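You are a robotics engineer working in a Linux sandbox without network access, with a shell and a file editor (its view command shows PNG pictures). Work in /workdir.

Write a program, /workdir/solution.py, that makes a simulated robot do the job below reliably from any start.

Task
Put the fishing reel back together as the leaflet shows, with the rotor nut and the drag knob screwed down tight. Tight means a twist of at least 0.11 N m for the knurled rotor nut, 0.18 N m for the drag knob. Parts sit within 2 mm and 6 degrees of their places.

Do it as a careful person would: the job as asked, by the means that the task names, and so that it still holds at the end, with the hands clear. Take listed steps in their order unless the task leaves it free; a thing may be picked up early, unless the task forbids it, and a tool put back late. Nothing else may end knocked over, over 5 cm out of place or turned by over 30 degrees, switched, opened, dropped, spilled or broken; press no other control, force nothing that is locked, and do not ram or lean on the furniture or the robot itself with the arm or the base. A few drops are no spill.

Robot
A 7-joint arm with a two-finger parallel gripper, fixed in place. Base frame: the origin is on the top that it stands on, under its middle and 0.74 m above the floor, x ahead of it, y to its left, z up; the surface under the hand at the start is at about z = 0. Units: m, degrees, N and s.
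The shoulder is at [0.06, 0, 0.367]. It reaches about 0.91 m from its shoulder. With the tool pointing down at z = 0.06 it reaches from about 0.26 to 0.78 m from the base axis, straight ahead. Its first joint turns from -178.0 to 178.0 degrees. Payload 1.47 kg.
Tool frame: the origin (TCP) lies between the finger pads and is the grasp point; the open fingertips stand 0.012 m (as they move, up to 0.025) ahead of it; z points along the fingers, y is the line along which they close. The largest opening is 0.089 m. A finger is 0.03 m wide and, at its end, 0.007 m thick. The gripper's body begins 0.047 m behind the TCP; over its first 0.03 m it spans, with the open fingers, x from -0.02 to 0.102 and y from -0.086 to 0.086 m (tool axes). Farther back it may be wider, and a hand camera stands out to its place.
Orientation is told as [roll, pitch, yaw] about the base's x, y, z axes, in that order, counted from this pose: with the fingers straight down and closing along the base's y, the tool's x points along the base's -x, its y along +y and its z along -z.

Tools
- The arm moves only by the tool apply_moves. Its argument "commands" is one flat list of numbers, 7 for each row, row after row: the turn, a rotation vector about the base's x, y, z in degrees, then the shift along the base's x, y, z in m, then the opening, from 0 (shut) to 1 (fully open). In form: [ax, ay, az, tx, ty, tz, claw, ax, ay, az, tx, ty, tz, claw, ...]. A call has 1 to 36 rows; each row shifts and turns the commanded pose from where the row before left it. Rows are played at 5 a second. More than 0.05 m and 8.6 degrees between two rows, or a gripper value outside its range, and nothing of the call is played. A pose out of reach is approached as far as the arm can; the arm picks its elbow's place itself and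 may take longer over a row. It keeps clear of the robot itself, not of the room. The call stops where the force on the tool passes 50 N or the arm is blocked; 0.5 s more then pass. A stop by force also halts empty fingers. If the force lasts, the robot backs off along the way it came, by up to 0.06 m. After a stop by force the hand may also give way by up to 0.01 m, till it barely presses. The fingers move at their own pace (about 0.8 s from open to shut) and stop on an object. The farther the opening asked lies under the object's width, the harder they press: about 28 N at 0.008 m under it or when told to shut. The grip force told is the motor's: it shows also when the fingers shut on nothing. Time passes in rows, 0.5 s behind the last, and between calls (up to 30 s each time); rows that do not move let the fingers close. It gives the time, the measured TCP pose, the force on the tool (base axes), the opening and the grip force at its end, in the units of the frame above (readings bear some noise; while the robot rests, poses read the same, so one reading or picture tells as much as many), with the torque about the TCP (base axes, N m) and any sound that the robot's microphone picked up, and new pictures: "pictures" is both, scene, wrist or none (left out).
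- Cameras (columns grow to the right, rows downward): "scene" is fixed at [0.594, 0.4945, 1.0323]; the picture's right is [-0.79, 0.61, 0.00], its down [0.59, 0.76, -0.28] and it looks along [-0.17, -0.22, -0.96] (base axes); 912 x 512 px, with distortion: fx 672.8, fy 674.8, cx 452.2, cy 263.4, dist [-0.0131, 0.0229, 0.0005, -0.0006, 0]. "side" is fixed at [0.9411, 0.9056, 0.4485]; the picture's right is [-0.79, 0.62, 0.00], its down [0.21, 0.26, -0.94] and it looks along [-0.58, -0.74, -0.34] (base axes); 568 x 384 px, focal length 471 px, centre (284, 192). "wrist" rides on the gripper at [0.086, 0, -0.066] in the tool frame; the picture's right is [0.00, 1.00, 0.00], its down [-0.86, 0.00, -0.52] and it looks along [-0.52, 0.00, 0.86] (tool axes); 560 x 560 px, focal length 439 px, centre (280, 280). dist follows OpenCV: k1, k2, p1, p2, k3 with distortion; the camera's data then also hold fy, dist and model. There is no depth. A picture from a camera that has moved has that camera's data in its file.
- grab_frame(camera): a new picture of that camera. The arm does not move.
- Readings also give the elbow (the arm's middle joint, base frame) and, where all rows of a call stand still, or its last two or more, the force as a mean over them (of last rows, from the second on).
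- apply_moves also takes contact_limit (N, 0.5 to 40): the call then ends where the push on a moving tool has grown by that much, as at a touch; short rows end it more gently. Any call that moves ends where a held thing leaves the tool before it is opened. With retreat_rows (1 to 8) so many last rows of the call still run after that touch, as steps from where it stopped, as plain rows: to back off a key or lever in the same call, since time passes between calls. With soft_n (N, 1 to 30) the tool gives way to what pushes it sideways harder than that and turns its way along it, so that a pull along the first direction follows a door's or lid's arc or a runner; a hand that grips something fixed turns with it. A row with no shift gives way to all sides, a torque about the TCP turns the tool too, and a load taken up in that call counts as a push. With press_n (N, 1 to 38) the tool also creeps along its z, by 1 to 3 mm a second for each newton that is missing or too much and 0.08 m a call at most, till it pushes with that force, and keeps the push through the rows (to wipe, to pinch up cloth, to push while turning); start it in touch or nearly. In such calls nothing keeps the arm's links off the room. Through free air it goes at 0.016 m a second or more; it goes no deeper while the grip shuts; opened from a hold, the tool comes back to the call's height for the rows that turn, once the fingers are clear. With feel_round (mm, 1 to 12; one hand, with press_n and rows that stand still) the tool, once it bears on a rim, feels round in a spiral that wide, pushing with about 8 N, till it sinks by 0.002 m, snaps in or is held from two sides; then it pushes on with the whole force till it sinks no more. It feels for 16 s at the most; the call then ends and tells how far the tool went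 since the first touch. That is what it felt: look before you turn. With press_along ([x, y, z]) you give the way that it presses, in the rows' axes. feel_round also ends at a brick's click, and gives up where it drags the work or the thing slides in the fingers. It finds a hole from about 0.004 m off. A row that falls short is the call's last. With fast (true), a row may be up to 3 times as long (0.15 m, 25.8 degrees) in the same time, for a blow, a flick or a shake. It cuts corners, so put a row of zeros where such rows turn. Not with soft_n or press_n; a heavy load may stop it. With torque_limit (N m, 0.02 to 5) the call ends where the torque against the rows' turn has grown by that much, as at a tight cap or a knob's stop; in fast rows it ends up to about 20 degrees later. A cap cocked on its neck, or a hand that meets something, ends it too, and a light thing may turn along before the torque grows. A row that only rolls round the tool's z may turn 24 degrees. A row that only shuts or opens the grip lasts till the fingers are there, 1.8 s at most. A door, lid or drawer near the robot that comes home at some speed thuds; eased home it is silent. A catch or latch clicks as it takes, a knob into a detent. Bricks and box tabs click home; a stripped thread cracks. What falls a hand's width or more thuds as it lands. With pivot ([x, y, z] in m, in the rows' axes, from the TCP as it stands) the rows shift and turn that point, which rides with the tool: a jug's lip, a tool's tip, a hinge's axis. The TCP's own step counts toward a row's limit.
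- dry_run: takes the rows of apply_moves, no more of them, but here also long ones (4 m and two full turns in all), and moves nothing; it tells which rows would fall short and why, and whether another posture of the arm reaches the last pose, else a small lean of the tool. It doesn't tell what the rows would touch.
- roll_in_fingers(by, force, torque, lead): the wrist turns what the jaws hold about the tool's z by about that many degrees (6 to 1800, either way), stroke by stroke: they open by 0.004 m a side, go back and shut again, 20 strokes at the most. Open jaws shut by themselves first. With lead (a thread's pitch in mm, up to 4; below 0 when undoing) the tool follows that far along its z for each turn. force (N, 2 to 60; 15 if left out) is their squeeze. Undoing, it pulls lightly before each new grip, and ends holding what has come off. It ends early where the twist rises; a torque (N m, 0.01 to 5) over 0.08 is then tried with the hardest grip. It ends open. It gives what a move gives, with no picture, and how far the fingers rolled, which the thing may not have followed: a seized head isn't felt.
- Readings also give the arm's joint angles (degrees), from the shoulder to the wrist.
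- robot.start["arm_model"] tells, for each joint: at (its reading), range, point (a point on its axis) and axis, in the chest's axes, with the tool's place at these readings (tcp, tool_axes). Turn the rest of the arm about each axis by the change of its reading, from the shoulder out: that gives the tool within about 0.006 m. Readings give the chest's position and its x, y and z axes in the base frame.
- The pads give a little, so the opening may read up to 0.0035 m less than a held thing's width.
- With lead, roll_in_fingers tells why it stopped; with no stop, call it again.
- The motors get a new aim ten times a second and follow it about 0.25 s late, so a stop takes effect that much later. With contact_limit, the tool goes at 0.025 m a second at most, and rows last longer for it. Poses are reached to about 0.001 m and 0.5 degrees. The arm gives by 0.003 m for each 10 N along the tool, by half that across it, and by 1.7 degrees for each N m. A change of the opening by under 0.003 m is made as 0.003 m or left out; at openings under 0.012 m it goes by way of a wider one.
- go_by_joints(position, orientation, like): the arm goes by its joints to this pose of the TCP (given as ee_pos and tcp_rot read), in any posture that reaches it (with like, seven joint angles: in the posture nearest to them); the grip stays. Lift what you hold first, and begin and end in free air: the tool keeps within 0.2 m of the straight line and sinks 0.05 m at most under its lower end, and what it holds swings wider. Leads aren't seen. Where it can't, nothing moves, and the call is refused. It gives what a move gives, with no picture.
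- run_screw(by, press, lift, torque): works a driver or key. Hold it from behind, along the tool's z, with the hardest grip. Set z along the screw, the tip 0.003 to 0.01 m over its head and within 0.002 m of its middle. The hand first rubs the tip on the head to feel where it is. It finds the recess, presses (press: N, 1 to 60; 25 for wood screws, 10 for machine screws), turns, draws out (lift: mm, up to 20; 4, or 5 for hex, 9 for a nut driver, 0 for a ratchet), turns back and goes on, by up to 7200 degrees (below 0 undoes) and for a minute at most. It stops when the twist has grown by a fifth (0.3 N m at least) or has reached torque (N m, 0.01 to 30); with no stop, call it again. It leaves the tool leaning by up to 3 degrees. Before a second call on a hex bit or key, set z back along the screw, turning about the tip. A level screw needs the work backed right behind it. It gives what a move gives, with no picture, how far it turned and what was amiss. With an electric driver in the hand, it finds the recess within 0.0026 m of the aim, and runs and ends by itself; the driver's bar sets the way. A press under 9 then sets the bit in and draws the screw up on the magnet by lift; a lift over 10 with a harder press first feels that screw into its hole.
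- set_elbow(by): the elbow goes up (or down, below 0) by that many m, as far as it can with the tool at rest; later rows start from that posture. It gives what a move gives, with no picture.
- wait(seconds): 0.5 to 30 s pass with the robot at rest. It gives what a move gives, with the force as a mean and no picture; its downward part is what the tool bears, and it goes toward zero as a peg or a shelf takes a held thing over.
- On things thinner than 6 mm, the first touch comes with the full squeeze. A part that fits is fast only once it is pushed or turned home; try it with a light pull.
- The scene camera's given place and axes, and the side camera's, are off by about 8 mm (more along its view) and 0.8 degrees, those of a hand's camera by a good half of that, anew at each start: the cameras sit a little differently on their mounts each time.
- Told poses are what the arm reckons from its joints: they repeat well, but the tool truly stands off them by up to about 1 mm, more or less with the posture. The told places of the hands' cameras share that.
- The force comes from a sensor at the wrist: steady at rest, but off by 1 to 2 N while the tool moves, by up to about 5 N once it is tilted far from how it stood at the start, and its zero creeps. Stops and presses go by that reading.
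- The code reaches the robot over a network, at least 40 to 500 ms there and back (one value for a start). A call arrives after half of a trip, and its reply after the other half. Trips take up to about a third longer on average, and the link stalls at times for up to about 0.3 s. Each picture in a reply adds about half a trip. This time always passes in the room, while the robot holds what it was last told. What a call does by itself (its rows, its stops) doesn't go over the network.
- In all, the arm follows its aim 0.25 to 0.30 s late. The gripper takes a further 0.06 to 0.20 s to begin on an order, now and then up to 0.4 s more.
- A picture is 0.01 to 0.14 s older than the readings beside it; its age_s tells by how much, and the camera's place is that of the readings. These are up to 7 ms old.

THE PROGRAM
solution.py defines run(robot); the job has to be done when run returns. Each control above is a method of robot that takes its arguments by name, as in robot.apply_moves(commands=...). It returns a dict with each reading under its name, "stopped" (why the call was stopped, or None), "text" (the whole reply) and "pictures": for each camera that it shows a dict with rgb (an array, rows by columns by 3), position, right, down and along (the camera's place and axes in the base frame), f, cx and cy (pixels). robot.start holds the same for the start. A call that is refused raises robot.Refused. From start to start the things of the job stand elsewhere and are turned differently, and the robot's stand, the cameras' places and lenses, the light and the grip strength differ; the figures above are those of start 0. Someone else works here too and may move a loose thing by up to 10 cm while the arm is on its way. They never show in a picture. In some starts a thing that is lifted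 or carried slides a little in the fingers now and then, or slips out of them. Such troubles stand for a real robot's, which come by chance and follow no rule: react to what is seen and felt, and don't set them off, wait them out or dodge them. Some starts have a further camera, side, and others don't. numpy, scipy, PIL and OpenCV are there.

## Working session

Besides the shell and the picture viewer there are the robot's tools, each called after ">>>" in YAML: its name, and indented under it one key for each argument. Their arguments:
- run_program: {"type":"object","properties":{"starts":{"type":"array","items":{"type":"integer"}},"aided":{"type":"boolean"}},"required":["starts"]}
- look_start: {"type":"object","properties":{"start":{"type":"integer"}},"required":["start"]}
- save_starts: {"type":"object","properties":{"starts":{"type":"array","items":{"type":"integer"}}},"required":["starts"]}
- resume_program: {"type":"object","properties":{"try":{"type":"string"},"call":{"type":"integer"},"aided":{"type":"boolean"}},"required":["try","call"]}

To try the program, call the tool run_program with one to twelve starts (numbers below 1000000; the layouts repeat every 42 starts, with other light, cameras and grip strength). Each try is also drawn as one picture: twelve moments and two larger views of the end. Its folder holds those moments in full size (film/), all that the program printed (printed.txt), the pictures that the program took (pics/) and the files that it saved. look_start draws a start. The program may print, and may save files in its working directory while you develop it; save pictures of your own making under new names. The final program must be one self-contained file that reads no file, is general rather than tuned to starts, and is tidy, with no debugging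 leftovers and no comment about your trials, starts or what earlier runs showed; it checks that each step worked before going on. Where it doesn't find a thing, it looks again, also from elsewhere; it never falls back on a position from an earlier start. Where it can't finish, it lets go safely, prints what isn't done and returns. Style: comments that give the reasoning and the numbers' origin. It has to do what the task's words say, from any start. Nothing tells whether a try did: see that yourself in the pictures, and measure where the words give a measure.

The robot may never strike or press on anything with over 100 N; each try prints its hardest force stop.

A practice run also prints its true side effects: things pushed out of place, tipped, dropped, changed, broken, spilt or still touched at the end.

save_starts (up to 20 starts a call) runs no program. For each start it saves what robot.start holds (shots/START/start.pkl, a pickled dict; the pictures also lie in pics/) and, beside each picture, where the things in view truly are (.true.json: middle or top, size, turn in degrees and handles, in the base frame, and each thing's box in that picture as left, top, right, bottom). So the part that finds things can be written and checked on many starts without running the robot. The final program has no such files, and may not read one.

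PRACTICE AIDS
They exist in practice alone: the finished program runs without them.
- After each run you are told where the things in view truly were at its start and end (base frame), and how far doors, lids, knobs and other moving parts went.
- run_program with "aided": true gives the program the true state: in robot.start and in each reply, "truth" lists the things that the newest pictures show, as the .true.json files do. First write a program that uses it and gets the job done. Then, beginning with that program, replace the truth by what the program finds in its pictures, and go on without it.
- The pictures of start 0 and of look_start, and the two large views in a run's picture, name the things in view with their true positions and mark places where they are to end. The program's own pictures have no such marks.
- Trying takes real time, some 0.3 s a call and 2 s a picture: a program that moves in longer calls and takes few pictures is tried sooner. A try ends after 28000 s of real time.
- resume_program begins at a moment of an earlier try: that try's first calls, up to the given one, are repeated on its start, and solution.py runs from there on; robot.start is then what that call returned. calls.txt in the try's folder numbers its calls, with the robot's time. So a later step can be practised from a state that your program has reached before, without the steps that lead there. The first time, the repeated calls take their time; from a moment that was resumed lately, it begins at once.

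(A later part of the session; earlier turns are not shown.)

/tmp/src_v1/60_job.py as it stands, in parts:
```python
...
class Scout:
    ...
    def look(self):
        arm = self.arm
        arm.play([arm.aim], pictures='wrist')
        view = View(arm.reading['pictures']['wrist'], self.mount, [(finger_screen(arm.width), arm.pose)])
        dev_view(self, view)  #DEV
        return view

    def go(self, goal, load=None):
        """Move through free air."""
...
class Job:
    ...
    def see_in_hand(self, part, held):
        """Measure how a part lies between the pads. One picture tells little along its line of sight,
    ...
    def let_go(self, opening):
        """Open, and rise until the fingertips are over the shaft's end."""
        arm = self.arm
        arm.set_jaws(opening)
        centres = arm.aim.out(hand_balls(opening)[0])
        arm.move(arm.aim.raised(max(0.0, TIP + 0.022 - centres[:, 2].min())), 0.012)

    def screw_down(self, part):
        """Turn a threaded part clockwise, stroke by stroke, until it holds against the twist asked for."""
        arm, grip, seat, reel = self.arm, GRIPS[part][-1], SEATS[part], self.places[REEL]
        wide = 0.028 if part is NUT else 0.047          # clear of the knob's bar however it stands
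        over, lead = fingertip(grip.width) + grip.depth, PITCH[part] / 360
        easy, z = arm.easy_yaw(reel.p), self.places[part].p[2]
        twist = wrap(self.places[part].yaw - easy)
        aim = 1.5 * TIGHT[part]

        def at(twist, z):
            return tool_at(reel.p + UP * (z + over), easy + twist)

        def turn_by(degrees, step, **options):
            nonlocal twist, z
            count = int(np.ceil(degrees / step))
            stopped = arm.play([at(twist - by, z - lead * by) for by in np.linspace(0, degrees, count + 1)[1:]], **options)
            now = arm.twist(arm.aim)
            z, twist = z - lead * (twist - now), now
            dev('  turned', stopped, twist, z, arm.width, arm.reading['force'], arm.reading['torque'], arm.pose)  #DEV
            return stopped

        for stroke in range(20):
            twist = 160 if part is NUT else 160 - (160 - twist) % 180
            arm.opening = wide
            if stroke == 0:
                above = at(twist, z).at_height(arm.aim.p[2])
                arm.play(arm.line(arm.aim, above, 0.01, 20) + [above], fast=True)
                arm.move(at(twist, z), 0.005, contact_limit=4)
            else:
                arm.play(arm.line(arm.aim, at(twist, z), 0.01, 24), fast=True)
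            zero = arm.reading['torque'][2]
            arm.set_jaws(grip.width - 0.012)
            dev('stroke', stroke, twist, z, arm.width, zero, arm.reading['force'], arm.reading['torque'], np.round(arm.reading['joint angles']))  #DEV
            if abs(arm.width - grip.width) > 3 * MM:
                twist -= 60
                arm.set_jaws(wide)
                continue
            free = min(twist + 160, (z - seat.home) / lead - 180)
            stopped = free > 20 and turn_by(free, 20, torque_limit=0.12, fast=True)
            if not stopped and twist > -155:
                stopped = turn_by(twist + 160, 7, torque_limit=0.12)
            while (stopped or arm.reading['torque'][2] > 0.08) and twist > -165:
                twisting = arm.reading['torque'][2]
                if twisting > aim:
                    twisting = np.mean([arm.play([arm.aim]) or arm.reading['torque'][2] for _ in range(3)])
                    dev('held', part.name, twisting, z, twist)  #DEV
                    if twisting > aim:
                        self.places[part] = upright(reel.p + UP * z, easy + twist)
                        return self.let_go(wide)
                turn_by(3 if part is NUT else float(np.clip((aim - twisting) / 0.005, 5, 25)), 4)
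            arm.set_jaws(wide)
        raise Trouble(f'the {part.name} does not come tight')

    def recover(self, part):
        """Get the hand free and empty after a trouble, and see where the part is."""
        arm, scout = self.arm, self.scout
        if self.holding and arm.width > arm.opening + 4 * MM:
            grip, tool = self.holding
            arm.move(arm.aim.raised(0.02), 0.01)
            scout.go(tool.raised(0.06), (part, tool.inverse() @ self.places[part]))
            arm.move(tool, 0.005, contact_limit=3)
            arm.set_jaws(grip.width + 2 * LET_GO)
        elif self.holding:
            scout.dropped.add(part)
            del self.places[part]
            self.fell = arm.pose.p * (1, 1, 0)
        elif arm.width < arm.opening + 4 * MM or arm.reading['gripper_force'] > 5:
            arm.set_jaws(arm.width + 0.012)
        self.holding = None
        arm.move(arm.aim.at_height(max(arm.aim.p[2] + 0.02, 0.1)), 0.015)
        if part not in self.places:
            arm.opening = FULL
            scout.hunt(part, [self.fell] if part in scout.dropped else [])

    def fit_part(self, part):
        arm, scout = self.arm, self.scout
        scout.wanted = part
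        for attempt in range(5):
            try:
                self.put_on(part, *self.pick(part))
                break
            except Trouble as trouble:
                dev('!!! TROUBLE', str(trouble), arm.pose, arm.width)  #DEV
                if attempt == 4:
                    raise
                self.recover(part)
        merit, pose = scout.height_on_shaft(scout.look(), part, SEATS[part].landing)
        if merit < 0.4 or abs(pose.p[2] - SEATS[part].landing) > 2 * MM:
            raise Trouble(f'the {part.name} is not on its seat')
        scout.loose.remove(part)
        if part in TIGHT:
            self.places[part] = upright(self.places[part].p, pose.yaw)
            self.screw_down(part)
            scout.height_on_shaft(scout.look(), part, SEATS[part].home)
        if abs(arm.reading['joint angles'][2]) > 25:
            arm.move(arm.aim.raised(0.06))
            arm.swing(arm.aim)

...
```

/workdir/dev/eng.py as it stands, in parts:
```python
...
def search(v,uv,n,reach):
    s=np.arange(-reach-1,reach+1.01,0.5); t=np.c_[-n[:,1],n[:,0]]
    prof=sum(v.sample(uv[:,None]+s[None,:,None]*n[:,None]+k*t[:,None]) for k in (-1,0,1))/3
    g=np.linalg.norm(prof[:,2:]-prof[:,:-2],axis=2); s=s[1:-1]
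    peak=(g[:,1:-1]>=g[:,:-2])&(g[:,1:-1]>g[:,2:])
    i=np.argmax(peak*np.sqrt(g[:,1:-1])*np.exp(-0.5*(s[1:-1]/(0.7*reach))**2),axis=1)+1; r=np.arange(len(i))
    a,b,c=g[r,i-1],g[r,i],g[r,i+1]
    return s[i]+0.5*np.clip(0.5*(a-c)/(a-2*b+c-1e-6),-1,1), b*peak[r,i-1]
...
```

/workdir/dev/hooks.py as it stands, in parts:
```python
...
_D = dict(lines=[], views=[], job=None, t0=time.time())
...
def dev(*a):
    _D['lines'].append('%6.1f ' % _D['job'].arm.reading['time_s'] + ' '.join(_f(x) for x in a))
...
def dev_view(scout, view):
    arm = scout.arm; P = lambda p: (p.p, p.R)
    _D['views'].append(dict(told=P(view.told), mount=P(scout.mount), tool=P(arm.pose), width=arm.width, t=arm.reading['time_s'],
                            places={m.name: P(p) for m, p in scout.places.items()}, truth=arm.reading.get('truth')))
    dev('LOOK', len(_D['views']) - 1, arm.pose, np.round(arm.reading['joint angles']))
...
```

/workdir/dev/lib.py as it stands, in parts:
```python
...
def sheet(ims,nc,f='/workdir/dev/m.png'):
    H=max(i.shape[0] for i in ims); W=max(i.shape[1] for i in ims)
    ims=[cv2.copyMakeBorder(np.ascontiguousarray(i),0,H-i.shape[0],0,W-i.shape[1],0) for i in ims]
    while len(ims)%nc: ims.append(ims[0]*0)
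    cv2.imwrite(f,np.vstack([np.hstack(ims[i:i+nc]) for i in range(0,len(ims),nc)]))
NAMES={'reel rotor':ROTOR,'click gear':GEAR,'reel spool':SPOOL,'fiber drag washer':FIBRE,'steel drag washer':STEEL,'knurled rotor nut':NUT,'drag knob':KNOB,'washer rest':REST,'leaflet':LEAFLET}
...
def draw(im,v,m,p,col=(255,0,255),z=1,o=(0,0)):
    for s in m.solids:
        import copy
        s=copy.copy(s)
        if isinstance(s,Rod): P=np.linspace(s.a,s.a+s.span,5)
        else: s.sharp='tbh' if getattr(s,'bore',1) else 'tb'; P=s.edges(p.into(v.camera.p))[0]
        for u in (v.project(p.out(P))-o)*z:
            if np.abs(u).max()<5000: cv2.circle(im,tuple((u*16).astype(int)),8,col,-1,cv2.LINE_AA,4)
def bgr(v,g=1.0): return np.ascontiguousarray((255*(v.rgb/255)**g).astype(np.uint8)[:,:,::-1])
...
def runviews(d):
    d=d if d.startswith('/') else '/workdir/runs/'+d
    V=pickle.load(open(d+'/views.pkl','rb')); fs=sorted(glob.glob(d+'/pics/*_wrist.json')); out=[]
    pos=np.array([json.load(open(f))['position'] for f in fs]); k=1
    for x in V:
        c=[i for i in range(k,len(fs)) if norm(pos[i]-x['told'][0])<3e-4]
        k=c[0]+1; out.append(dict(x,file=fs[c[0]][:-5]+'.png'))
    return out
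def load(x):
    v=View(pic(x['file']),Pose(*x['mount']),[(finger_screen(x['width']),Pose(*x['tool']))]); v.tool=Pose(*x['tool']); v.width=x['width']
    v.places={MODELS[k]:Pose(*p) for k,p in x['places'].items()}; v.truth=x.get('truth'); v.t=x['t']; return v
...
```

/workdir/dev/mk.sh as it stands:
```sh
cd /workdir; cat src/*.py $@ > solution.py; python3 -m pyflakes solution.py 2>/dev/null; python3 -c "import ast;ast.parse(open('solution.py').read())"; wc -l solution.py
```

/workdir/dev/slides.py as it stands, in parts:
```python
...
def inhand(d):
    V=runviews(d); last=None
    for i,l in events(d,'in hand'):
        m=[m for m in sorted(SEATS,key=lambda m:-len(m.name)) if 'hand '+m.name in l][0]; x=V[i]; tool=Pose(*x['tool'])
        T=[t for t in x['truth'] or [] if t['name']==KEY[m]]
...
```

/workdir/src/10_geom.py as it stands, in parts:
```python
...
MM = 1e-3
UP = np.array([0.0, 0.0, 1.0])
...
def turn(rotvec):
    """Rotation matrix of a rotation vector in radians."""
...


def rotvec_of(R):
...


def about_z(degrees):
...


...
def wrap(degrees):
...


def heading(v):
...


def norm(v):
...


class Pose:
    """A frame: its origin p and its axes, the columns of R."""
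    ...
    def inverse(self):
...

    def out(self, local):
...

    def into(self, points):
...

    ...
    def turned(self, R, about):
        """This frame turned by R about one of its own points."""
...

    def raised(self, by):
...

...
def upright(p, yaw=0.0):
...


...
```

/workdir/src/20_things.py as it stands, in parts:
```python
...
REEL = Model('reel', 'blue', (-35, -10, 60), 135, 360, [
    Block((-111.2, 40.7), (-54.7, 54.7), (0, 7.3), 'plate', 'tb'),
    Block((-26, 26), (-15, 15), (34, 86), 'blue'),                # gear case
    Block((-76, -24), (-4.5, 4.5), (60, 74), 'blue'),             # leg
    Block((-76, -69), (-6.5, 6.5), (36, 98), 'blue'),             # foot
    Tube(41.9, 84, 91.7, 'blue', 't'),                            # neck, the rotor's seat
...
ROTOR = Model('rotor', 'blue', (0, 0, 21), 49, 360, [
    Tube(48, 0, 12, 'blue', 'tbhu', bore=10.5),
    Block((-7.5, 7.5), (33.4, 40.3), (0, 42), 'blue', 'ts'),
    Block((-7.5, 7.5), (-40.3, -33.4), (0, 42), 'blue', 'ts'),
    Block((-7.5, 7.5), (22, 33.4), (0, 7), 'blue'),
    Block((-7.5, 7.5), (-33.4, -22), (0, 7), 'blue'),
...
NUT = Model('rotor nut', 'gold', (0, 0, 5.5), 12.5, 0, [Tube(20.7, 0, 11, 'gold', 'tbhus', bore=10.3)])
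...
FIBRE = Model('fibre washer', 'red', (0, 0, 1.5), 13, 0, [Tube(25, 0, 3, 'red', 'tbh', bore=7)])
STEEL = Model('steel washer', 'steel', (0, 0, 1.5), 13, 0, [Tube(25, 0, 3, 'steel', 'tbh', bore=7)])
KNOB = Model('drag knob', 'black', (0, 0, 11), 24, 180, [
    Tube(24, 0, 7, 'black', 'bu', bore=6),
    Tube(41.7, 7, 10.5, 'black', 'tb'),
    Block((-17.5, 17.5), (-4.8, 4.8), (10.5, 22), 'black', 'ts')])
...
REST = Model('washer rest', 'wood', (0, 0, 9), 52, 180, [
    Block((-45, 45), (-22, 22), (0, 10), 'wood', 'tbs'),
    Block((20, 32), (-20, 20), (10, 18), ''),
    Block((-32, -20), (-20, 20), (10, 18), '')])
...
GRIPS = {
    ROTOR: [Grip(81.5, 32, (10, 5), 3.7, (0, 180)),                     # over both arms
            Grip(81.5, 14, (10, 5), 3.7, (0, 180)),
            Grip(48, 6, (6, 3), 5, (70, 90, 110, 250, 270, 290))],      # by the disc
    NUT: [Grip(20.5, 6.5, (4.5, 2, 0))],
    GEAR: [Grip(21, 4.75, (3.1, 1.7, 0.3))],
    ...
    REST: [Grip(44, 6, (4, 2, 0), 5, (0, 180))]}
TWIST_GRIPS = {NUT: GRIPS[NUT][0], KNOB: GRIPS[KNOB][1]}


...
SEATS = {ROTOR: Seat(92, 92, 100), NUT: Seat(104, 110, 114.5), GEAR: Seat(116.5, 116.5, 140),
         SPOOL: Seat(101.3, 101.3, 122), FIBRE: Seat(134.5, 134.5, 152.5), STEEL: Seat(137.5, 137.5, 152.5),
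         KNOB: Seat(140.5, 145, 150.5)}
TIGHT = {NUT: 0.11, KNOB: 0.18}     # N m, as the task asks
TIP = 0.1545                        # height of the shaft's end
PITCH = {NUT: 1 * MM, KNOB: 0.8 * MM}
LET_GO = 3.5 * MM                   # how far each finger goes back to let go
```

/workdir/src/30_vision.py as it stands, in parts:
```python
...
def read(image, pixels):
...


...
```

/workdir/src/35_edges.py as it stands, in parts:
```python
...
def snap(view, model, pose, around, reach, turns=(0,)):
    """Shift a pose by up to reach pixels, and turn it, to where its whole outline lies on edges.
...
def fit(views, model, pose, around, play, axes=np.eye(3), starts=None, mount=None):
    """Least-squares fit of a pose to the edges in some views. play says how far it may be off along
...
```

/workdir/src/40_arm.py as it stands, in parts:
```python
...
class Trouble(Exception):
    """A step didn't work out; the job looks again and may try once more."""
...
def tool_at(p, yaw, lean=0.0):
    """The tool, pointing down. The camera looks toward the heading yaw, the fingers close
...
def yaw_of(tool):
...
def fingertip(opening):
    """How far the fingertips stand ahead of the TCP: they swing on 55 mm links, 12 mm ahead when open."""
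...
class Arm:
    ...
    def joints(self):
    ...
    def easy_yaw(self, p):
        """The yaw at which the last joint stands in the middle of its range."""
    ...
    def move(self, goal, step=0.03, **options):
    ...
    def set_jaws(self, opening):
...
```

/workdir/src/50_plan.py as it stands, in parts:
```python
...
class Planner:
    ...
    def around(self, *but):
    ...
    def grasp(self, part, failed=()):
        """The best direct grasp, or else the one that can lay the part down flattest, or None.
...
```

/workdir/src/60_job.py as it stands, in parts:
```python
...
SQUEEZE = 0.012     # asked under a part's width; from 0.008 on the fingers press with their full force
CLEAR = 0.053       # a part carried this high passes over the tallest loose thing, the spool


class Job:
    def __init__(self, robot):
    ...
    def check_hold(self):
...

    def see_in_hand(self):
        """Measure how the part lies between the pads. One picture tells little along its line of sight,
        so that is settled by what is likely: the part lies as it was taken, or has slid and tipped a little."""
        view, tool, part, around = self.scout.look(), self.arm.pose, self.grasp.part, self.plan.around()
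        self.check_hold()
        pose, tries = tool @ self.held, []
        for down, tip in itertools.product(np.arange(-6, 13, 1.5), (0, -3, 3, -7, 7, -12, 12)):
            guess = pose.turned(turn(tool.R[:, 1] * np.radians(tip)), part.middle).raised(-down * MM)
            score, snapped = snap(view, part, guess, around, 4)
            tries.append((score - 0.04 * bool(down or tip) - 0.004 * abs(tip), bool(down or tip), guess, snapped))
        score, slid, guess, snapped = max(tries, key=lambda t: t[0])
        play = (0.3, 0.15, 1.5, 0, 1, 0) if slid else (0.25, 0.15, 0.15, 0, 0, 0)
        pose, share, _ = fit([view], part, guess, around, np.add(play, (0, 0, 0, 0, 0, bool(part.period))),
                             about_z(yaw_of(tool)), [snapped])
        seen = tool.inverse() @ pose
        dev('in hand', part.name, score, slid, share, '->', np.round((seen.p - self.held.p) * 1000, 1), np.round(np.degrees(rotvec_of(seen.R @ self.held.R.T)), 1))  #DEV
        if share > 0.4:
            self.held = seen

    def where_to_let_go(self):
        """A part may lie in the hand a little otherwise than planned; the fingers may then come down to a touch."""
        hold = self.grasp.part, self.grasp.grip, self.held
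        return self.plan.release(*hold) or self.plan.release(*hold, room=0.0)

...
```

```bash
cd /workdir && cat dev/slides.py; cat > dev/inhand.py <<'EOF'
exec(open('/workdir/dev/lib.py').read())
import re
KEY={v.name:k for k,v in NAMES.items()}
for d in sys.argv[1:]:
    if not os.path.exists(d+'/views.pkl'): continue
    V=pickle.load(open(d+'/views.pkl','rb')); i=-1
    for l in open(d+'/log.txt'):
        w=l.split()
        if len(w)>2 and w[1]=='LOOK': i=int(w[2])
        if len(w)>2 and w[1]=='down': dn=l; ip=i
        if 'in hand' in l:
            name=re.search(r'in hand (\D+) \d',l)[1]
            T=[t for t in V[i]['truth'] or [] if t['name']==KEY[name]]; T0=[t for t in V[ip]['truth'] or [] if t['name']==KEY[name]]
            if not T or not T0: continue
            m=re.search(r'<(\S+) (\S+) (\S+) y',dn); t0=Pose(np.array([float(m[k]) for k in (1,2,3)])*MM,V[ip]['tool'][1])
            dd=(Pose(*V[i]['tool']).into(T[0]['centre'])-t0.into(T0[0]['centre']))*1000
            if 'True' in l or norm(dd)>1.8: print(d[9:],name,'true',dd.round(1),T[0]['tilt'],'| seen',l.split(name)[1].strip())
EOF
python3 dev/inhand.py runs/024_*
```

```text
exec(open('/workdir/dev/lib.py').read())
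KEY={v:k for k,v in NAMES.items()}
def inhand(d):
    V=runviews(d); last=None
    for i,l in events(d,'in hand'):
        m=[m for m in sorted(SEATS,key=lambda m:-len(m.name)) if 'hand '+m.name in l][0]; x=V[i]; tool=Pose(*x['tool'])
        T=[t for t in x['truth'] or [] if t['name']==KEY[m]]
        if T: yield x,m,tool,T[0],l
if 'slides' in sys.argv[0]:
  n=0
  for d in sys.argv[1:]:
    for x,m,tool,t,l in inhand(d):
        reel=Pose(*x['places']['reel']); c=np.array(t['centre']); want=reel.p+UP*(TIP+.012)+m.middle+(reel.R[:,0]*.007 if m is ROTOR else 0)
        e=about_z(-yaw_of(tool))@(c-want)*1000; n+=1
        if norm(e)>2 or t['tilt']>1.5: print(d,m.name,'lean %.0f'%(180-tool.tilt),'truth-plan',e.round(1),'tilt',t['tilt'],'|',l.split(m.name)[1][:22],l.split('->')[1][:70])
  print(n)
start100 spool true [0.6 0.6 1. ] 0 | seen 0.7713 True 0.7598 -> [0.1 0 1.8] [0 0.3 0]
start108 rotor true [1.4 2.4 0.2] 0 | seen 0.7203 False 0.7947 -> [-0 0.3 0.1] [-0.2 0 0.8]
start108 spool true [-0.3  0.1 -0.1] 0 | seen 0.7238 True 0.7229 -> [-0 0.2 1] [-0 1.1 -0]
start110 rotor true [-1.  -2.3  5.8] 4 | seen 0.7119 True 0.8152 -> [1.8 -0.2 6.6] [0 3.5 -0.9]
start110 rotor nut true [-0.7  1.4  0.8] 0 | seen 0.9368 False 0.9143 -> [0.3 0.1 0.1] [0 0 0]
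start110 spool true [0.5 0.2 3.8] 0 | seen 0.7632 True 0.7907 -> [-0.3 0.2 3.9] [0 0.3 -0]
start121 click gear true [-0.6  0.6  0.4] 0 | seen 0.6812 True 0.6076 -> [0 -0.1 1.3] [0 -0.1 -0]
start121 spool true [-0.2  0.1  1.5] 0 | seen 0.6833 True 0.7389 -> [-0.8 -0.2 1.7] [0 -0.5 -0]
start121 drag knob true [-0.9  0.6  0.8] 0 | seen 0.8599 True 0.951 -> [-0.4 0 1.6] [-0.4 -0.8 0.6]
start122 fibre washer true [-1.7 -1.4 -0.7] 2 | seen 0.7585 True 0.7973 -> [0.7 -0.3 -2.6] [-0 1.3 0]
start122 steel washer true [1.5 0.  1.5] 0 | seen 0.692 True 0.6727 -> [-0.9 0 2.5] [-0 -7.2 0]
start85 rotor true [-1.6 -1.1 -0.1] 0 | seen 0.7664 False 0.7488 -> [-0.1 -0.1 0] [0 -0 0.5]
start86 fibre washer true [-2.2  1.5 -1.6] 2 | seen 0.6257 True 0.6622 -> [2.4 -0 -5.8] [-0 7.6 0]
start86 steel washer true [ 0.8 -0.1  1.9] 2 | seen 0.5802 True 0.7091 -> [-1.2 0.2 2.9] [-0 -7.2 0]
start87 spool true [ 0.5 -0.2  0.2] 0 | seen 0.7225 True 0.7232 -> [-0.3 -0.1 1] [0 0.9 -0]
start95 rotor true [ 1.1 -1.5  0.2] 0 | seen 0.7561 False 0.7277 -> [0.3 -0.1 0.3] [0 0 -0.2]
start95 spool true [ 0.1 -1.3  1. ] 0 | seen 0.6983 True 0.7401 -> [-0.6 -0.4 2.1] [-0 0 0]
```

```bash
cd /workdir && python3 - <<'EOF'
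p='src/60_job.py'; s=open(p).read()
a=s.index("    def see_in_hand(self):"); b=s.index("    def where_to_let_go")
s=s[:a]+'''    def see_in_hand(self):
        view, tool = self.scout.look(), self.arm.pose
        self.check_hold()
        seen = tool.inverse() @ in_hand(view, self.grasp.part, tool @ self.held, self.plan.around(), tool)
        dev('in hand', self.grasp.part.name, 0, '->', np.round((seen.p - self.held.p) * 1000, 1), np.round(np.degrees(rotvec_of(seen.R @ self.held.R.T)), 1))  #DEV
        self.held = seen

'''+s[b:]
a=s.index("    def screw_down(self, part):"); b=s.index("    def recover(self, part):")
s=s[:a]+'''    def screw_down(self, part):
        """Turn a threaded part clockwise, stroke by stroke, until it takes more than the twist asked for."""
        arm, thread, shaft = self.arm, THREADS[part], self.places[REEL].p
        grip, period, lead = thread.grip, part.period or 1, thread.pitch / 360
        over = fingertip(grip.width) + grip.level - grip.bites[0]
        across, z = self.places[part].yaw, self.places[part].p[2]      # a yaw at which the pads fit it; its height
        yaw, zeros, firm = arm.easy_yaw(shaft), [], 0

        def turn_by(degrees, step, lead=0.0, **options):
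            nonlocal yaw, z
            turns = np.linspace(0, degrees, int(abs(degrees) / step) + 2)[1:]
            stopped = arm.play([tool_at(shaft + UP * (z + over - lead * by), yaw - by) for by in turns], **options)
            done = degrees / 2 + wrap(yaw - yaw_of(arm.aim) - degrees / 2)
            yaw, z = yaw - done, z - lead * done
            dev('  turned', degrees, done, bool(stopped), z, arm.width, arm.reading['force'], arm.reading['torque'], np.round(arm.joints))  #DEV
            return stopped

        def left():
            return STROKE - arm.joints[6]

        def twist():
            return arm.reading['torque'][2] - np.mean(zeros)

        arm.opening = thread.opening
        if not self.scout.go([tool_at(shaft + UP * (TIP + 0.047), yaw)]):
            raise Trouble(f'there is no way to the {part.name}')
        arm.move(tool_at(shaft + UP * (z + over), yaw), 0.005, contact_limit=4)
        for _ in range(24):
            back = STROKE + arm.joints[6]
            turn_by((yaw + back - across) % period - back, 24, fast=True)
            zeros.append(arm.reading['torque'][2])
            arm.set_jaws(grip.width - SQUEEZE)
            dev('stroke', len(zeros), z, arm.width, arm.reading['force'], arm.reading['torque'], np.round(arm.joints))  #DEV
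            if abs(arm.width - grip.width) > 3 * MM:
                across += 60
            else:
                # Quickly down to half a turn over its seat, then slowly until it bears, then in small steps.
                free = min(left(), (z - SEATS[part].home) / lead - 180)
                bears = free > 20 and turn_by(free, 20, lead, torque_limit=0.12, fast=True)
                bears = bears or (left() > 5 and turn_by(left(), 7, lead, torque_limit=0.12))
                for _ in range(int(left() / thread.nudge) if bears or twist() > 0.08 else 0):
                    turn_by(thread.nudge, 4.5, lead)
                    firm += twist() > 1.25 * thread.tight
                    if firm == FIRM:
                        dev('held', part.name, twist(), z)  #DEV
                        self.places[part] = upright(shaft + UP * z, yaw)
                        return self.let_go(thread.opening)
                across = yaw
            arm.set_jaws(thread.opening)
        raise Trouble(f'the {part.name} does not come tight')

'''+s[b:]
s=s.replace('''CLEAR = 0.053       # a part carried this high passes over the tallest loose thing, the spool
''','''CLEAR = 0.053       # a part carried this high passes over the tallest loose thing, the spool
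STROKE = 162        # the last joint is turned this far either way; at its end, 175, the arm would swerve
FIRM = 4            # so many steps of tightening have to read a quarter over the twist asked: the noise is 0.015 N m
''')
open(p,'w').write(s)

p='src/20_things.py'; s=open(p).read()
s=s.replace("TWIST_GRIPS = {NUT: GRIPS[NUT][0], KNOB: GRIPS[KNOB][1]}\n","")
a=s.index("TIGHT = {NUT")
s=s[:a]+'''TIP = 0.1545            # height of the shaft's end
LET_GO = 3.5 * MM       # how far each finger goes back to let go


class Thread:
    """How a part is screwed down: the twist that the task asks (N m), the pitch (mm), the grip, an opening
    that clears the part however it is turned (mm), and the step by which it is tightened (degrees)."""

    def __init__(self, tight, pitch, grip, opening, nudge):
        self.tight, self.pitch, self.grip, self.opening, self.nudge = tight, pitch * MM, grip, opening * MM, nudge


# The nut comes to a hard stop; on its washers, the knob's twist grows by only 0.01 N m a degree.
THREADS = {NUT: Thread(0.11, 1.0, GRIPS[NUT][0], 28, 4), KNOB: Thread(0.18, 0.8, GRIPS[KNOB][1], 47, 12)}
'''
open(p,'w').write(s)
p='src/60_job.py'; s=open(p).read(); s=s.replace("if part in TIGHT:","if part in THREADS:"); open(p,'w').write(s)

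p='src/35_edges.py'; s=open(p).read()
s+='''

def in_hand(view, model, pose, around, tool):
    """The pose of a part between the pads. One picture tells little along its line of sight, so that is settled
    by what is likely: the part lies about as it was taken (the more the hand leant, the farther the pads
    may have pushed it along), or else it has slid, more likely down than up, and tipped a little."""
    astray, tries = 0.3 + 0.04 * (180 - tool.tilt), []
    for down, tip in itertools.product(np.arange(-6, 13, 1.5), (0, -3, 3, -7, 7, -12, 12)):
        guess = pose.turned(turn(tool.R[:, 1] * np.radians(tip)), model.middle).raised(-down * MM)
        score, snapped = snap(view, model, guess, around, int(3 + 6 * astray))
        doubt = 0.04 * bool(down or tip) + 0.02 * (down < 0) + 0.004 * abs(tip)
        tries.append((score - doubt, doubt > 0, guess, snapped))
    _, slid, guess, snapped = max(tries, key=lambda t: t[0])
    play = (astray, 0.15, 1.5 if slid else 0.15, 0, slid, bool(model.period))
    seen, share, _ = fit([view], model, guess, around, play, about_z(heading(tool.R[:, 1]) - 90), [snapped])
    return seen if share > 0.4 else pose
'''
open(p,'w').write(s)
p='dev/hooks.py'; s=open(p).read()
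s=s.replace("truth=arm.reading.get('truth')))","truth=arm.reading.get('truth'), held=_D['job'].held and P(_D['job'].held)))")
open(p,'w').write(s)
EOF
cat > dev/t9.py <<'EOF'
import sys; _a=sys.argv[1:]; sys.argv=['x']
exec(open('/workdir/dev/slides.py').read())
E=[]
for d in _a:
    if not os.path.exists(f'runs/{d}/views.pkl'): continue
    for x,m,tool,t,l in inhand(d):
        v=load(x); reel=v.places[REEL]; c=np.array(t['centre'])
        pose=tool@Pose(*x['held']) if x.get('held') else upright(reel.p+UP*(TIP+.012),reel.yaw if m is ROTOR else t['yaw'])
        t0=time.time(); seen=in_hand(v,m,pose,list(v.places.items()),tool)
        off=m.middle+(np.array([.007,0,0]) if m is ROTOR else 0); A=about_z(-yaw_of(tool))
        e0=A@(c-pose.out(off))*1000; e=A@(c-seen.out(off))*1000; E.append(e)
        if norm(e[:2])>1.3 or abs(e[2])>1.8 or norm(e0[:2])>1.5 or seen.tilt>2: print(d,m.name,'lean %.0f'%(180-tool.tilt),'truth-plan',e0.round(1),'truth-seen',e.round(1),'tilt',t['tilt'],round(seen.tilt,1),'%.1fs'%(time.time()-t0))
E=np.array(E); print(len(E),E.mean(0),E.std(0))
EOF
python3 dev/t9.py $(cd runs; ls -d 024_*)
```

```text
024_start108 rotor lean 16 truth-plan [-2.1  0.   0.5] truth-seen [-2.  -0.1  0.7] tilt 0 0.0 0.6s
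024_start108 drag knob lean 8 truth-plan [ 0.4 -0.  -0.5] truth-seen [ 1.4 -0.4 -0.2] tilt 0 0.0 0.5s
024_start110 rotor lean 0 truth-plan [-1.1 -1.4 -5.5] truth-seen [-0.5 -1.   0.9] tilt 4 3.8 0.5s
024_start110 fibre washer lean 8 truth-plan [0.6 1.1 0. ] truth-seen [0.4 1.3 0. ] tilt 0 0.0 0.3s
024_start110 drag knob lean 0 truth-plan [0.6 1.1 0.5] truth-seen [0.8 1.2 0.5] tilt 0 0.0 0.4s
024_start121 rotor lean 0 truth-plan [ 0.6 -0.2 -0.5] truth-seen [ 1.3 -0.3  0.9] tilt 0 0.2 0.5s
024_start121 click gear lean 0 truth-plan [-0.9  1.1 -0.5] truth-seen [-0.9  1.   1.1] tilt 0 0.0 0.3s
024_start121 steel washer lean 0 truth-plan [ 0.5  1.1 -0. ] truth-seen [1.2 0.6 0.2] tilt 0 0.0 0.3s
024_start122 rotor lean 0 truth-plan [-0.8 -0.6  0.5] truth-seen [-1.4 -0.5  0.5] tilt 0 0.0 0.5s
024_start122 fibre washer lean 24 truth-plan [ 2.  -0.5 -0. ] truth-seen [ 0.5 -0.1 -0. ] tilt 2 0.0 0.4s
024_start122 steel washer lean 40 truth-plan [-2.1 -0.1 -0. ] truth-seen [ 0.1 -0.3 -0. ] tilt 0 0.0 0.4s
024_start85 rotor lean 0 truth-plan [1.8 0.2 0.6] truth-seen [ 1.7 -0.   0.6] tilt 0 0.0 0.5s
024_start86 rotor lean 0 truth-plan [-2.  -0.3  0.4] truth-seen [-1.9 -0.1  0.6] tilt 0 0.0 0.4s
024_start86 fibre washer lean 24 truth-plan [3.9 0.5 0.9] truth-seen [ 2.4  0.4 -4.1] tilt 2 6.9 0.4s
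024_start86 steel washer lean 40 truth-plan [-1.5  0.4 -0.1] truth-seen [ 0.3  0.2 -0.1] tilt 2 0.0 0.4s
024_start87 rotor lean 0 truth-plan [1.4 0.7 0.4] truth-seen [1.4 0.6 0.4] tilt 0 0.0 0.5s
024_start90 rotor lean 0 truth-plan [-1.  -0.2  0.5] truth-seen [-1.7 -0.   0.4] tilt 0 0.0 0.5s
024_start95 rotor nut lean 0 truth-plan [0.9 0.9 0.1] truth-seen [1.1 0.8 0.2] tilt 0 0.0 0.3s
024_start95 fibre washer lean 16 truth-plan [0.5 0.  0.1] truth-seen [1.6 0.2 0.1] tilt 0 0.0 0.4s
024_start95 drag knob lean 0 truth-plan [ 1.4 -0.4  0.6] truth-seen [1.4 0.1 0.6] tilt 0 0.0 0.5s
72 [0.2104 0.0691 0.1616] [0.7725 0.4863 0.6596]
```

```bash
cd /workdir && cat > /tmp/v.py <<'EOF'
exec(open('/workdir/dev/lib.py').read())
ims=[]
for d,idx in (('024_start86',(20,21,22)),('024_start122',(19,20,21))):
    V=runviews(d)
    for i in idx:
        v=load(V[i]); im=bgr(v,.8)
        for m in (FIBRE,STEEL,REST):
            if m in v.places: draw(im,v,m,v.places[m])
        ims.append(im); print(i,[(t['name'],t['centre'],t['yaw']) for t in v.truth if 'wash' in t['name']],[(m.name,v.places[m].p) for m in (FIBRE,STEEL,REST) if m in v.places])
sheet(ims,3)
EOF
python3 /tmp/v.py; grep -n notice runs/024_start86/log.txt | sed -n '/ 28[15]\./p'; grep notice runs/024_start122/log.txt | grep -i wash | cut -c1-120
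```

```text
20 [('fiber drag washer', [0.754, 0.311, 0.02], -178.0), ('steel drag washer', [0.806, 0.312, 0.02], -178.0), ('washer rest', [0.78, 0.312, 0.009], -178.0)] []
21 [('fiber drag washer', [0.754, 0.311, 0.02], -178.0), ('steel drag washer', [0.806, 0.312, 0.02], -178.0), ('washer rest', [0.78, 0.312, 0.009], -178.0)] [('fibre washer', array([0.7549, 0.3107, 0.018 ])), ('steel washer', array([0.807 , 0.3123, 0.018 ])), ('washer rest', array([ 0.7811,  0.3116, -0.    ]))]
22 [('fiber drag washer', [0.481, 0.203, 0.169], 132.0), ('steel drag washer', [0.806, 0.312, 0.02], -179.0), ('washer rest', [0.78, 0.312, 0.009], -179.0)] [('steel washer', array([0.8072, 0.3125, 0.018 ])), ('washer rest', array([ 0.781 ,  0.3118, -0.    ]))]
19 [('fiber drag washer', [0.823, 0.121, 0.02], 161.0), ('steel drag washer', [0.872, 0.104, 0.02], 161.0), ('washer rest', [0.847, 0.113, 0.009], 161.0)] [('fibre washer', array([0.8231, 0.1219, 0.018 ])), ('washer rest', array([ 0.8476,  0.1131, -0.    ]))]
20 [('fiber drag washer', [0.823, 0.121, 0.02], 161.0), ('steel drag washer', [0.872, 0.104, 0.02], 161.0), ('washer rest', [0.847, 0.113, 0.009], 161.0)] [('fibre washer', array([0.8231, 0.1219, 0.018 ])), ('washer rest', array([ 0.8476,  0.1131, -0.    ]))]
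21 [('fiber drag washer', [0.496, 0.115, 0.168], 128.0), ('steel drag washer', [0.871, 0.104, 0.02], 161.0), ('washer rest', [0.847, 0.113, 0.009], 161.0)] [('steel washer', array([0.8717, 0.1043, 0.018 ])), ('washer rest', array([ 0.8471,  0.113 , -0.    ]))]
109: 281.1 notice washer rest 0.932 <781.1 311.6 -0.0 y1.9>
110: 281.1 notice fibre washer 0.8989 <754.9 310.7 18.0 y1.9>
111: 281.1 notice steel washer 0.9471 <807.0 312.3 18.0 y1.9>
114: 285.6 notice washer rest 0.9169 <781.0 311.8 -0.0 y1.7>
115: 285.6 notice fibre washer 0.9564 <755.1 311.0 18.0 y1.9>
116: 285.6 notice steel washer 0.9157 <807.2 312.5 18.0 y1.9>
  32.7 notice washer rest 0.8862 <847.6 113.1 -0.0 y-18.5>
  32.7 notice fibre washer 0.9135 <823.1 121.9 18.0 y-18.5>
  32.7 notice steel washer 0 None
  52.0 notice steel washer 0 None
  84.7 notice steel washer 0 None
 206.4 notice steel washer 0 None
 236.6 notice steel washer 0 None
 268.4 notice washer rest 0.8977 <847.1 113.0 -0.0 y-19.2>
 268.4 notice fibre washer 0.9725 <822.6 121.5 18.0 y-18.5>
 268.4 notice steel washer 0.9535 <871.7 104.3 18.0 y-19.2>
 348.3 notice washer rest 0.8535 <846.8 113.0 -0.0 y-19.4>
 348.3 notice steel washer 0.9487 <871.5 104.3 18.0 y-19.2>
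```

View /workdir/dev/m.png

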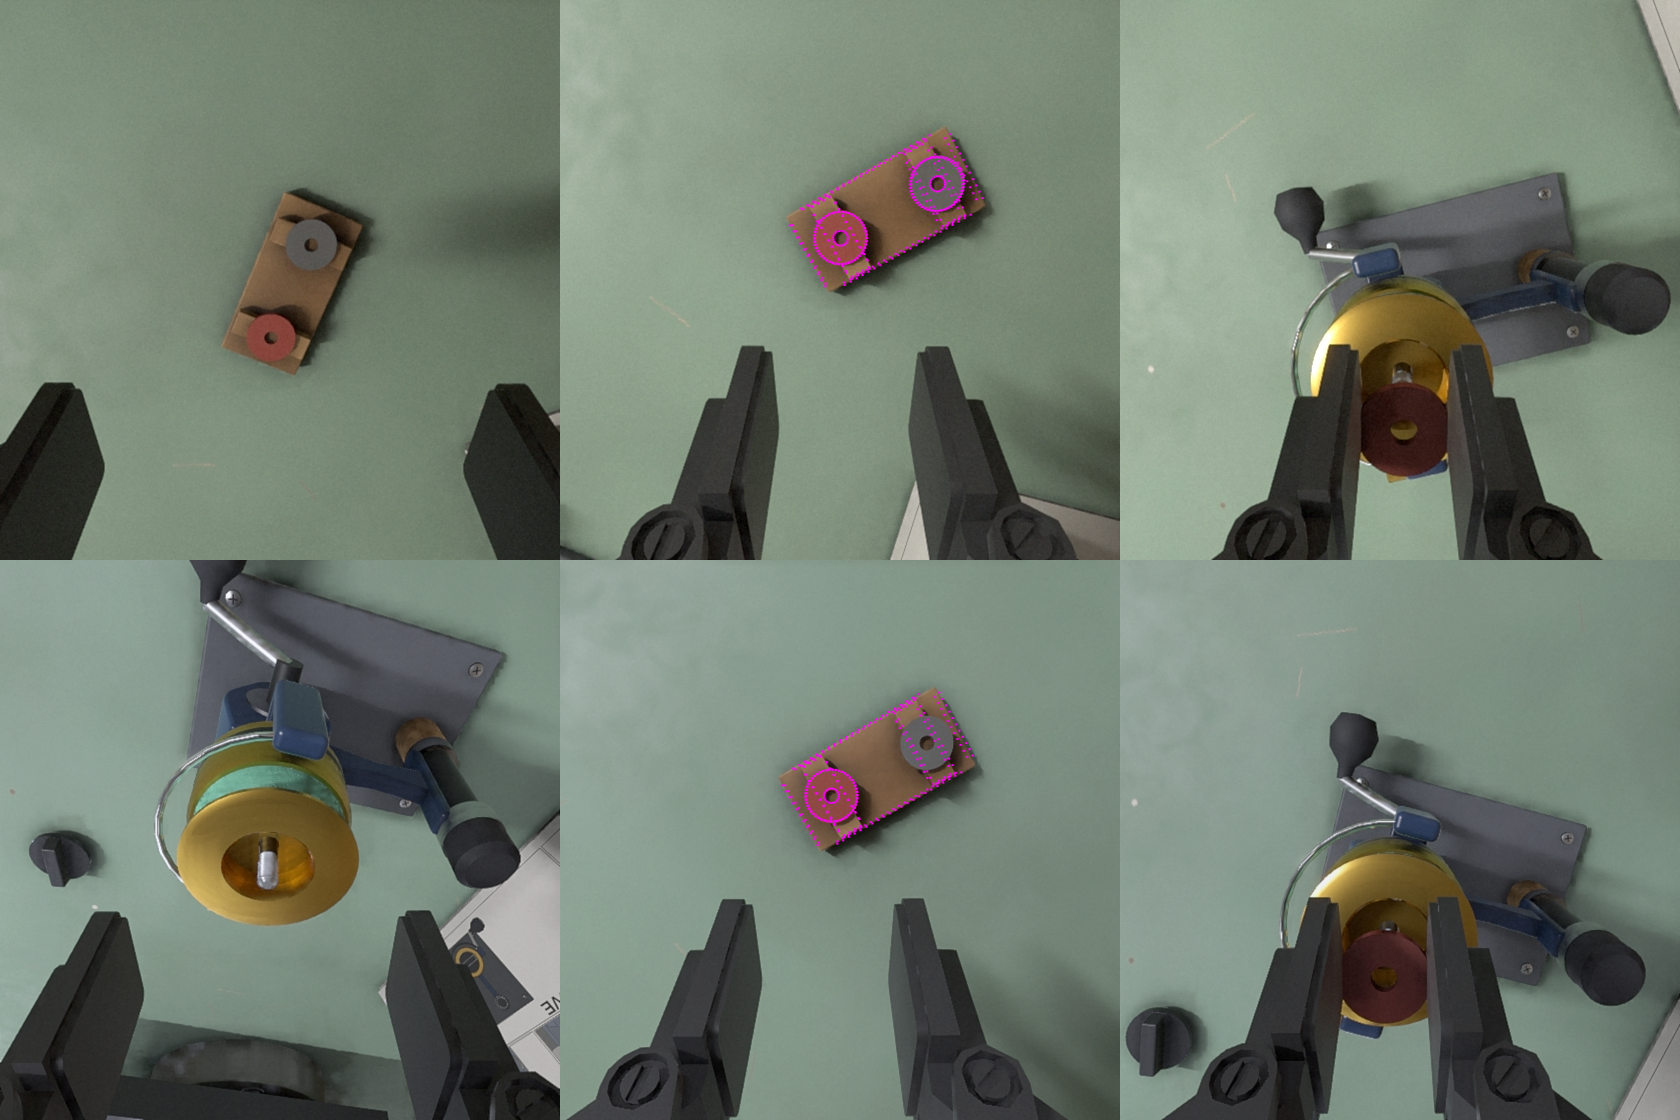

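```bash
cd /workdir && sed -i 's/astray, tries = 0.3 + 0.04 \* (180 - tool.tilt), \[\]/astray, tries = min(1.4, 0.3 + 0.04 * (180 - tool.tilt)), []     # mm/; s/int(3 + 6 \* astray))/int(1 + 12 * astray))/' src/35_edges.py && python3 dev/t9.py $(cd runs; ls -d 024_*) | grep -v ' rotor lean'; sh dev/mk.sh dev/hooks.py
```

```text
024_start108 drag knob lean 8 truth-plan [ 0.4 -0.  -0.5] truth-seen [ 1.4 -0.4 -0.2] tilt 0 0.0 0.6s
024_start110 fibre washer lean 8 truth-plan [0.6 1.1 0. ] truth-seen [0.4 1.3 0. ] tilt 0 0.0 0.4s
024_start110 drag knob lean 0 truth-plan [0.6 1.1 0.5] truth-seen [0.8 1.2 0.5] tilt 0 0.0 0.5s
024_start121 click gear lean 0 truth-plan [-0.9  1.1 -0.5] truth-seen [-0.9  1.   1.1] tilt 0 0.0 0.3s
024_start121 steel washer lean 0 truth-plan [ 0.5  1.1 -0. ] truth-seen [1.2 0.6 0.2] tilt 0 0.0 0.3s
024_start122 fibre washer lean 24 truth-plan [ 2.  -0.5 -0. ] truth-seen [ 0.5 -0.1 -0. ] tilt 2 0.0 0.5s
024_start122 steel washer lean 40 truth-plan [-2.1 -0.1 -0. ] truth-seen [ 0.1 -0.3 -0. ] tilt 0 0.0 0.5s
024_start86 fibre washer lean 24 truth-plan [3.9 0.5 0.9] truth-seen [ 2.4  0.4 -4.1] tilt 2 6.9 0.5s
024_start86 steel washer lean 40 truth-plan [-1.5  0.4 -0.1] truth-seen [ 0.3  0.2 -0.1] tilt 2 0.0 0.5s
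024_start95 rotor nut lean 0 truth-plan [0.9 0.9 0.1] truth-seen [1.1 0.8 0.2] tilt 0 0.0 0.3s
024_start95 fibre washer lean 16 truth-plan [0.5 0.  0.1] truth-seen [1.6 0.2 0.1] tilt 0 0.0 0.4s
024_start95 drag knob lean 0 truth-plan [ 1.4 -0.4  0.6] truth-seen [1.4 0.1 0.6] tilt 0 0.0 0.5s
72 [0.2105 0.069  0.1615] [0.7725 0.4862 0.6594]
1771 solution.py
```

```bash
cd /workdir && cat > /tmp/v.py <<'EOF'
exec(open('/workdir/dev/lib.py').read())
ims=[]
V=runviews('024_start86'); v=load(V[22]); reel=v.places[REEL]; pose=upright(reel.p+UP*(TIP+.012)); ar=list(v.places.items()); tool=v.tool
for down,tip in ((0,0),(-1.5,0),(0,3),(-4.5,7),(-6,7)):
    g=pose.turned(turn(tool.R[:,1]*np.radians(tip)),FIBRE.middle).raised(-down*MM); sc,sn=snap(v,FIBRE,g,ar,16); print(down,tip,sc,(sn.p-g.p)*1000, snap(v,FIBRE,sn,ar,2)[0]); ims.append(over(v,FIBRE,sn,ar,70,3,.5))
ims.append(over(v,FIBRE,pose,ar,70,3,.5))
sheet(ims,3)
EOF
python3 /tmp/v.py
```

```text
0 0 0.5839170383772874 [-3.7793 -1.7719  0.    ] 0.7779946665763855
-1.5 0 0.5666213693665312 [-3.4772 -1.6493 -0.    ] 0.7796692853630546
0 3 0.616338210042479 [-3.7793 -1.7719  0.    ] 0.7639408450126648
-4.5 7 0.6784307346343994 [-1.7383 -0.6845  0.    ] 0.7763335108757019
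-6 7 0.6918731649313208 [-1.0706 -0.153   0.    ] 0.7355456948280334
```

View /workdir/dev/m.png

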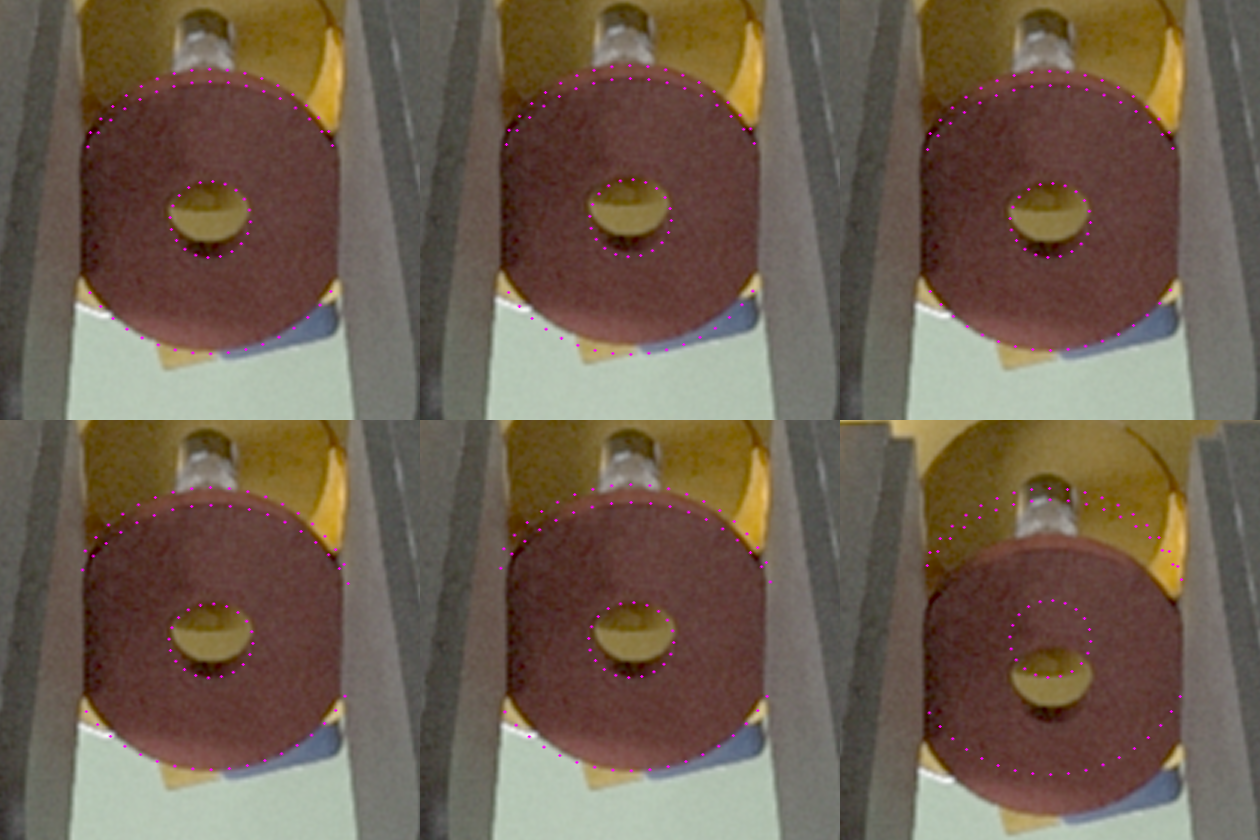

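```bash
cd /workdir && python3 - <<'EOF'
p='src/35_edges.py'; s=open(p).read()
s=s.replace("""        score, snapped = snap(view, model, guess, around, int(1 + 12 * astray))
        doubt = 0.04 * bool(down or tip) + 0.02 * (down < 0) + 0.004 * abs(tip)
        tries.append((score - doubt, doubt > 0, guess, snapped))
""","""        score, snapped = snap(view, model, snap(view, model, guess, around, int(1 + 12 * astray))[1], around, 2)
        slid = bool(down or tip)
        doubt = 0.04 * slid + 0.02 * (down < 0) + 0.004 * abs(tip) + 0.003 * (norm(snapped.p - guess.p) / MM / astray) ** 2
        tries.append((score - doubt, slid, guess, snapped))
""")
open(p,'w').write(s)
EOF
python3 dev/t9.py $(cd runs; ls -d 024_*) ; sh dev/mk.sh dev/hooks.py
```

```text
024_start108 rotor lean 16 truth-plan [-2.1  0.   0.5] truth-seen [-2.  -0.1  0.7] tilt 0 0.0 1.1s
024_start110 rotor lean 0 truth-plan [-1.1 -1.4 -5.5] truth-seen [-0.7 -1.   1.2] tilt 4 3.5 0.9s
024_start110 fibre washer lean 8 truth-plan [0.6 1.1 0. ] truth-seen [0.4 1.3 0. ] tilt 0 0.0 0.7s
024_start110 drag knob lean 0 truth-plan [0.6 1.1 0.5] truth-seen [0.8 1.2 0.5] tilt 0 0.0 0.9s
024_start121 rotor lean 0 truth-plan [ 0.6 -0.2 -0.5] truth-seen [ 1.3 -0.3  0.9] tilt 0 0.2 1.0s
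024_start121 click gear lean 0 truth-plan [-0.9  1.1 -0.5] truth-seen [-0.9  1.   1.2] tilt 0 0.0 0.6s
024_start121 steel washer lean 0 truth-plan [ 0.5  1.1 -0. ] truth-seen [1.2 0.6 0.2] tilt 0 0.0 0.6s
024_start122 rotor lean 0 truth-plan [-0.8 -0.6  0.5] truth-seen [-1.4 -0.5  0.5] tilt 0 0.0 0.9s
024_start122 fibre washer lean 24 truth-plan [ 2.  -0.5 -0. ] truth-seen [ 0.5 -0.1 -0. ] tilt 2 0.0 0.8s
024_start122 steel washer lean 40 truth-plan [-2.1 -0.1 -0. ] truth-seen [ 0.1 -0.3 -0. ] tilt 0 0.0 0.8s
024_start85 rotor lean 0 truth-plan [1.8 0.2 0.6] truth-seen [ 1.7 -0.   0.6] tilt 0 0.0 1.0s
024_start86 rotor lean 0 truth-plan [-2.  -0.3  0.4] truth-seen [-1.9 -0.1  0.6] tilt 0 0.0 0.9s
024_start86 fibre washer lean 24 truth-plan [3.9 0.5 0.9] truth-seen [-0.1  0.3  0.9] tilt 2 0.0 0.8s
024_start86 steel washer lean 40 truth-plan [-1.5  0.4 -0.1] truth-seen [ 0.1  0.1 -0.1] tilt 2 0.0 0.8s
024_start87 rotor lean 0 truth-plan [1.4 0.7 0.4] truth-seen [1.4 0.6 0.4] tilt 0 0.0 0.9s
024_start90 rotor lean 0 truth-plan [-1.  -0.2  0.5] truth-seen [-1.7 -0.   0.4] tilt 0 0.0 0.9s
024_start95 rotor nut lean 0 truth-plan [0.9 0.9 0.1] truth-seen [1.1 0.8 0.2] tilt 0 0.0 0.6s
024_start95 spool lean 0 truth-plan [0.5 0.  0.1] truth-seen [-0.2  0.4  1.9] tilt 0 0.2 1.1s
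024_start95 fibre washer lean 16 truth-plan [0.5 0.  0.1] truth-seen [1.6 0.2 0.1] tilt 0 0.0 0.8s
024_start95 drag knob lean 0 truth-plan [ 1.4 -0.4  0.6] truth-seen [1.4 0.1 0.6] tilt 0 0.0 0.9s
72 [0.1475 0.0688 0.2575] [0.7279 0.4837 0.5333]
1772 solution.py
```

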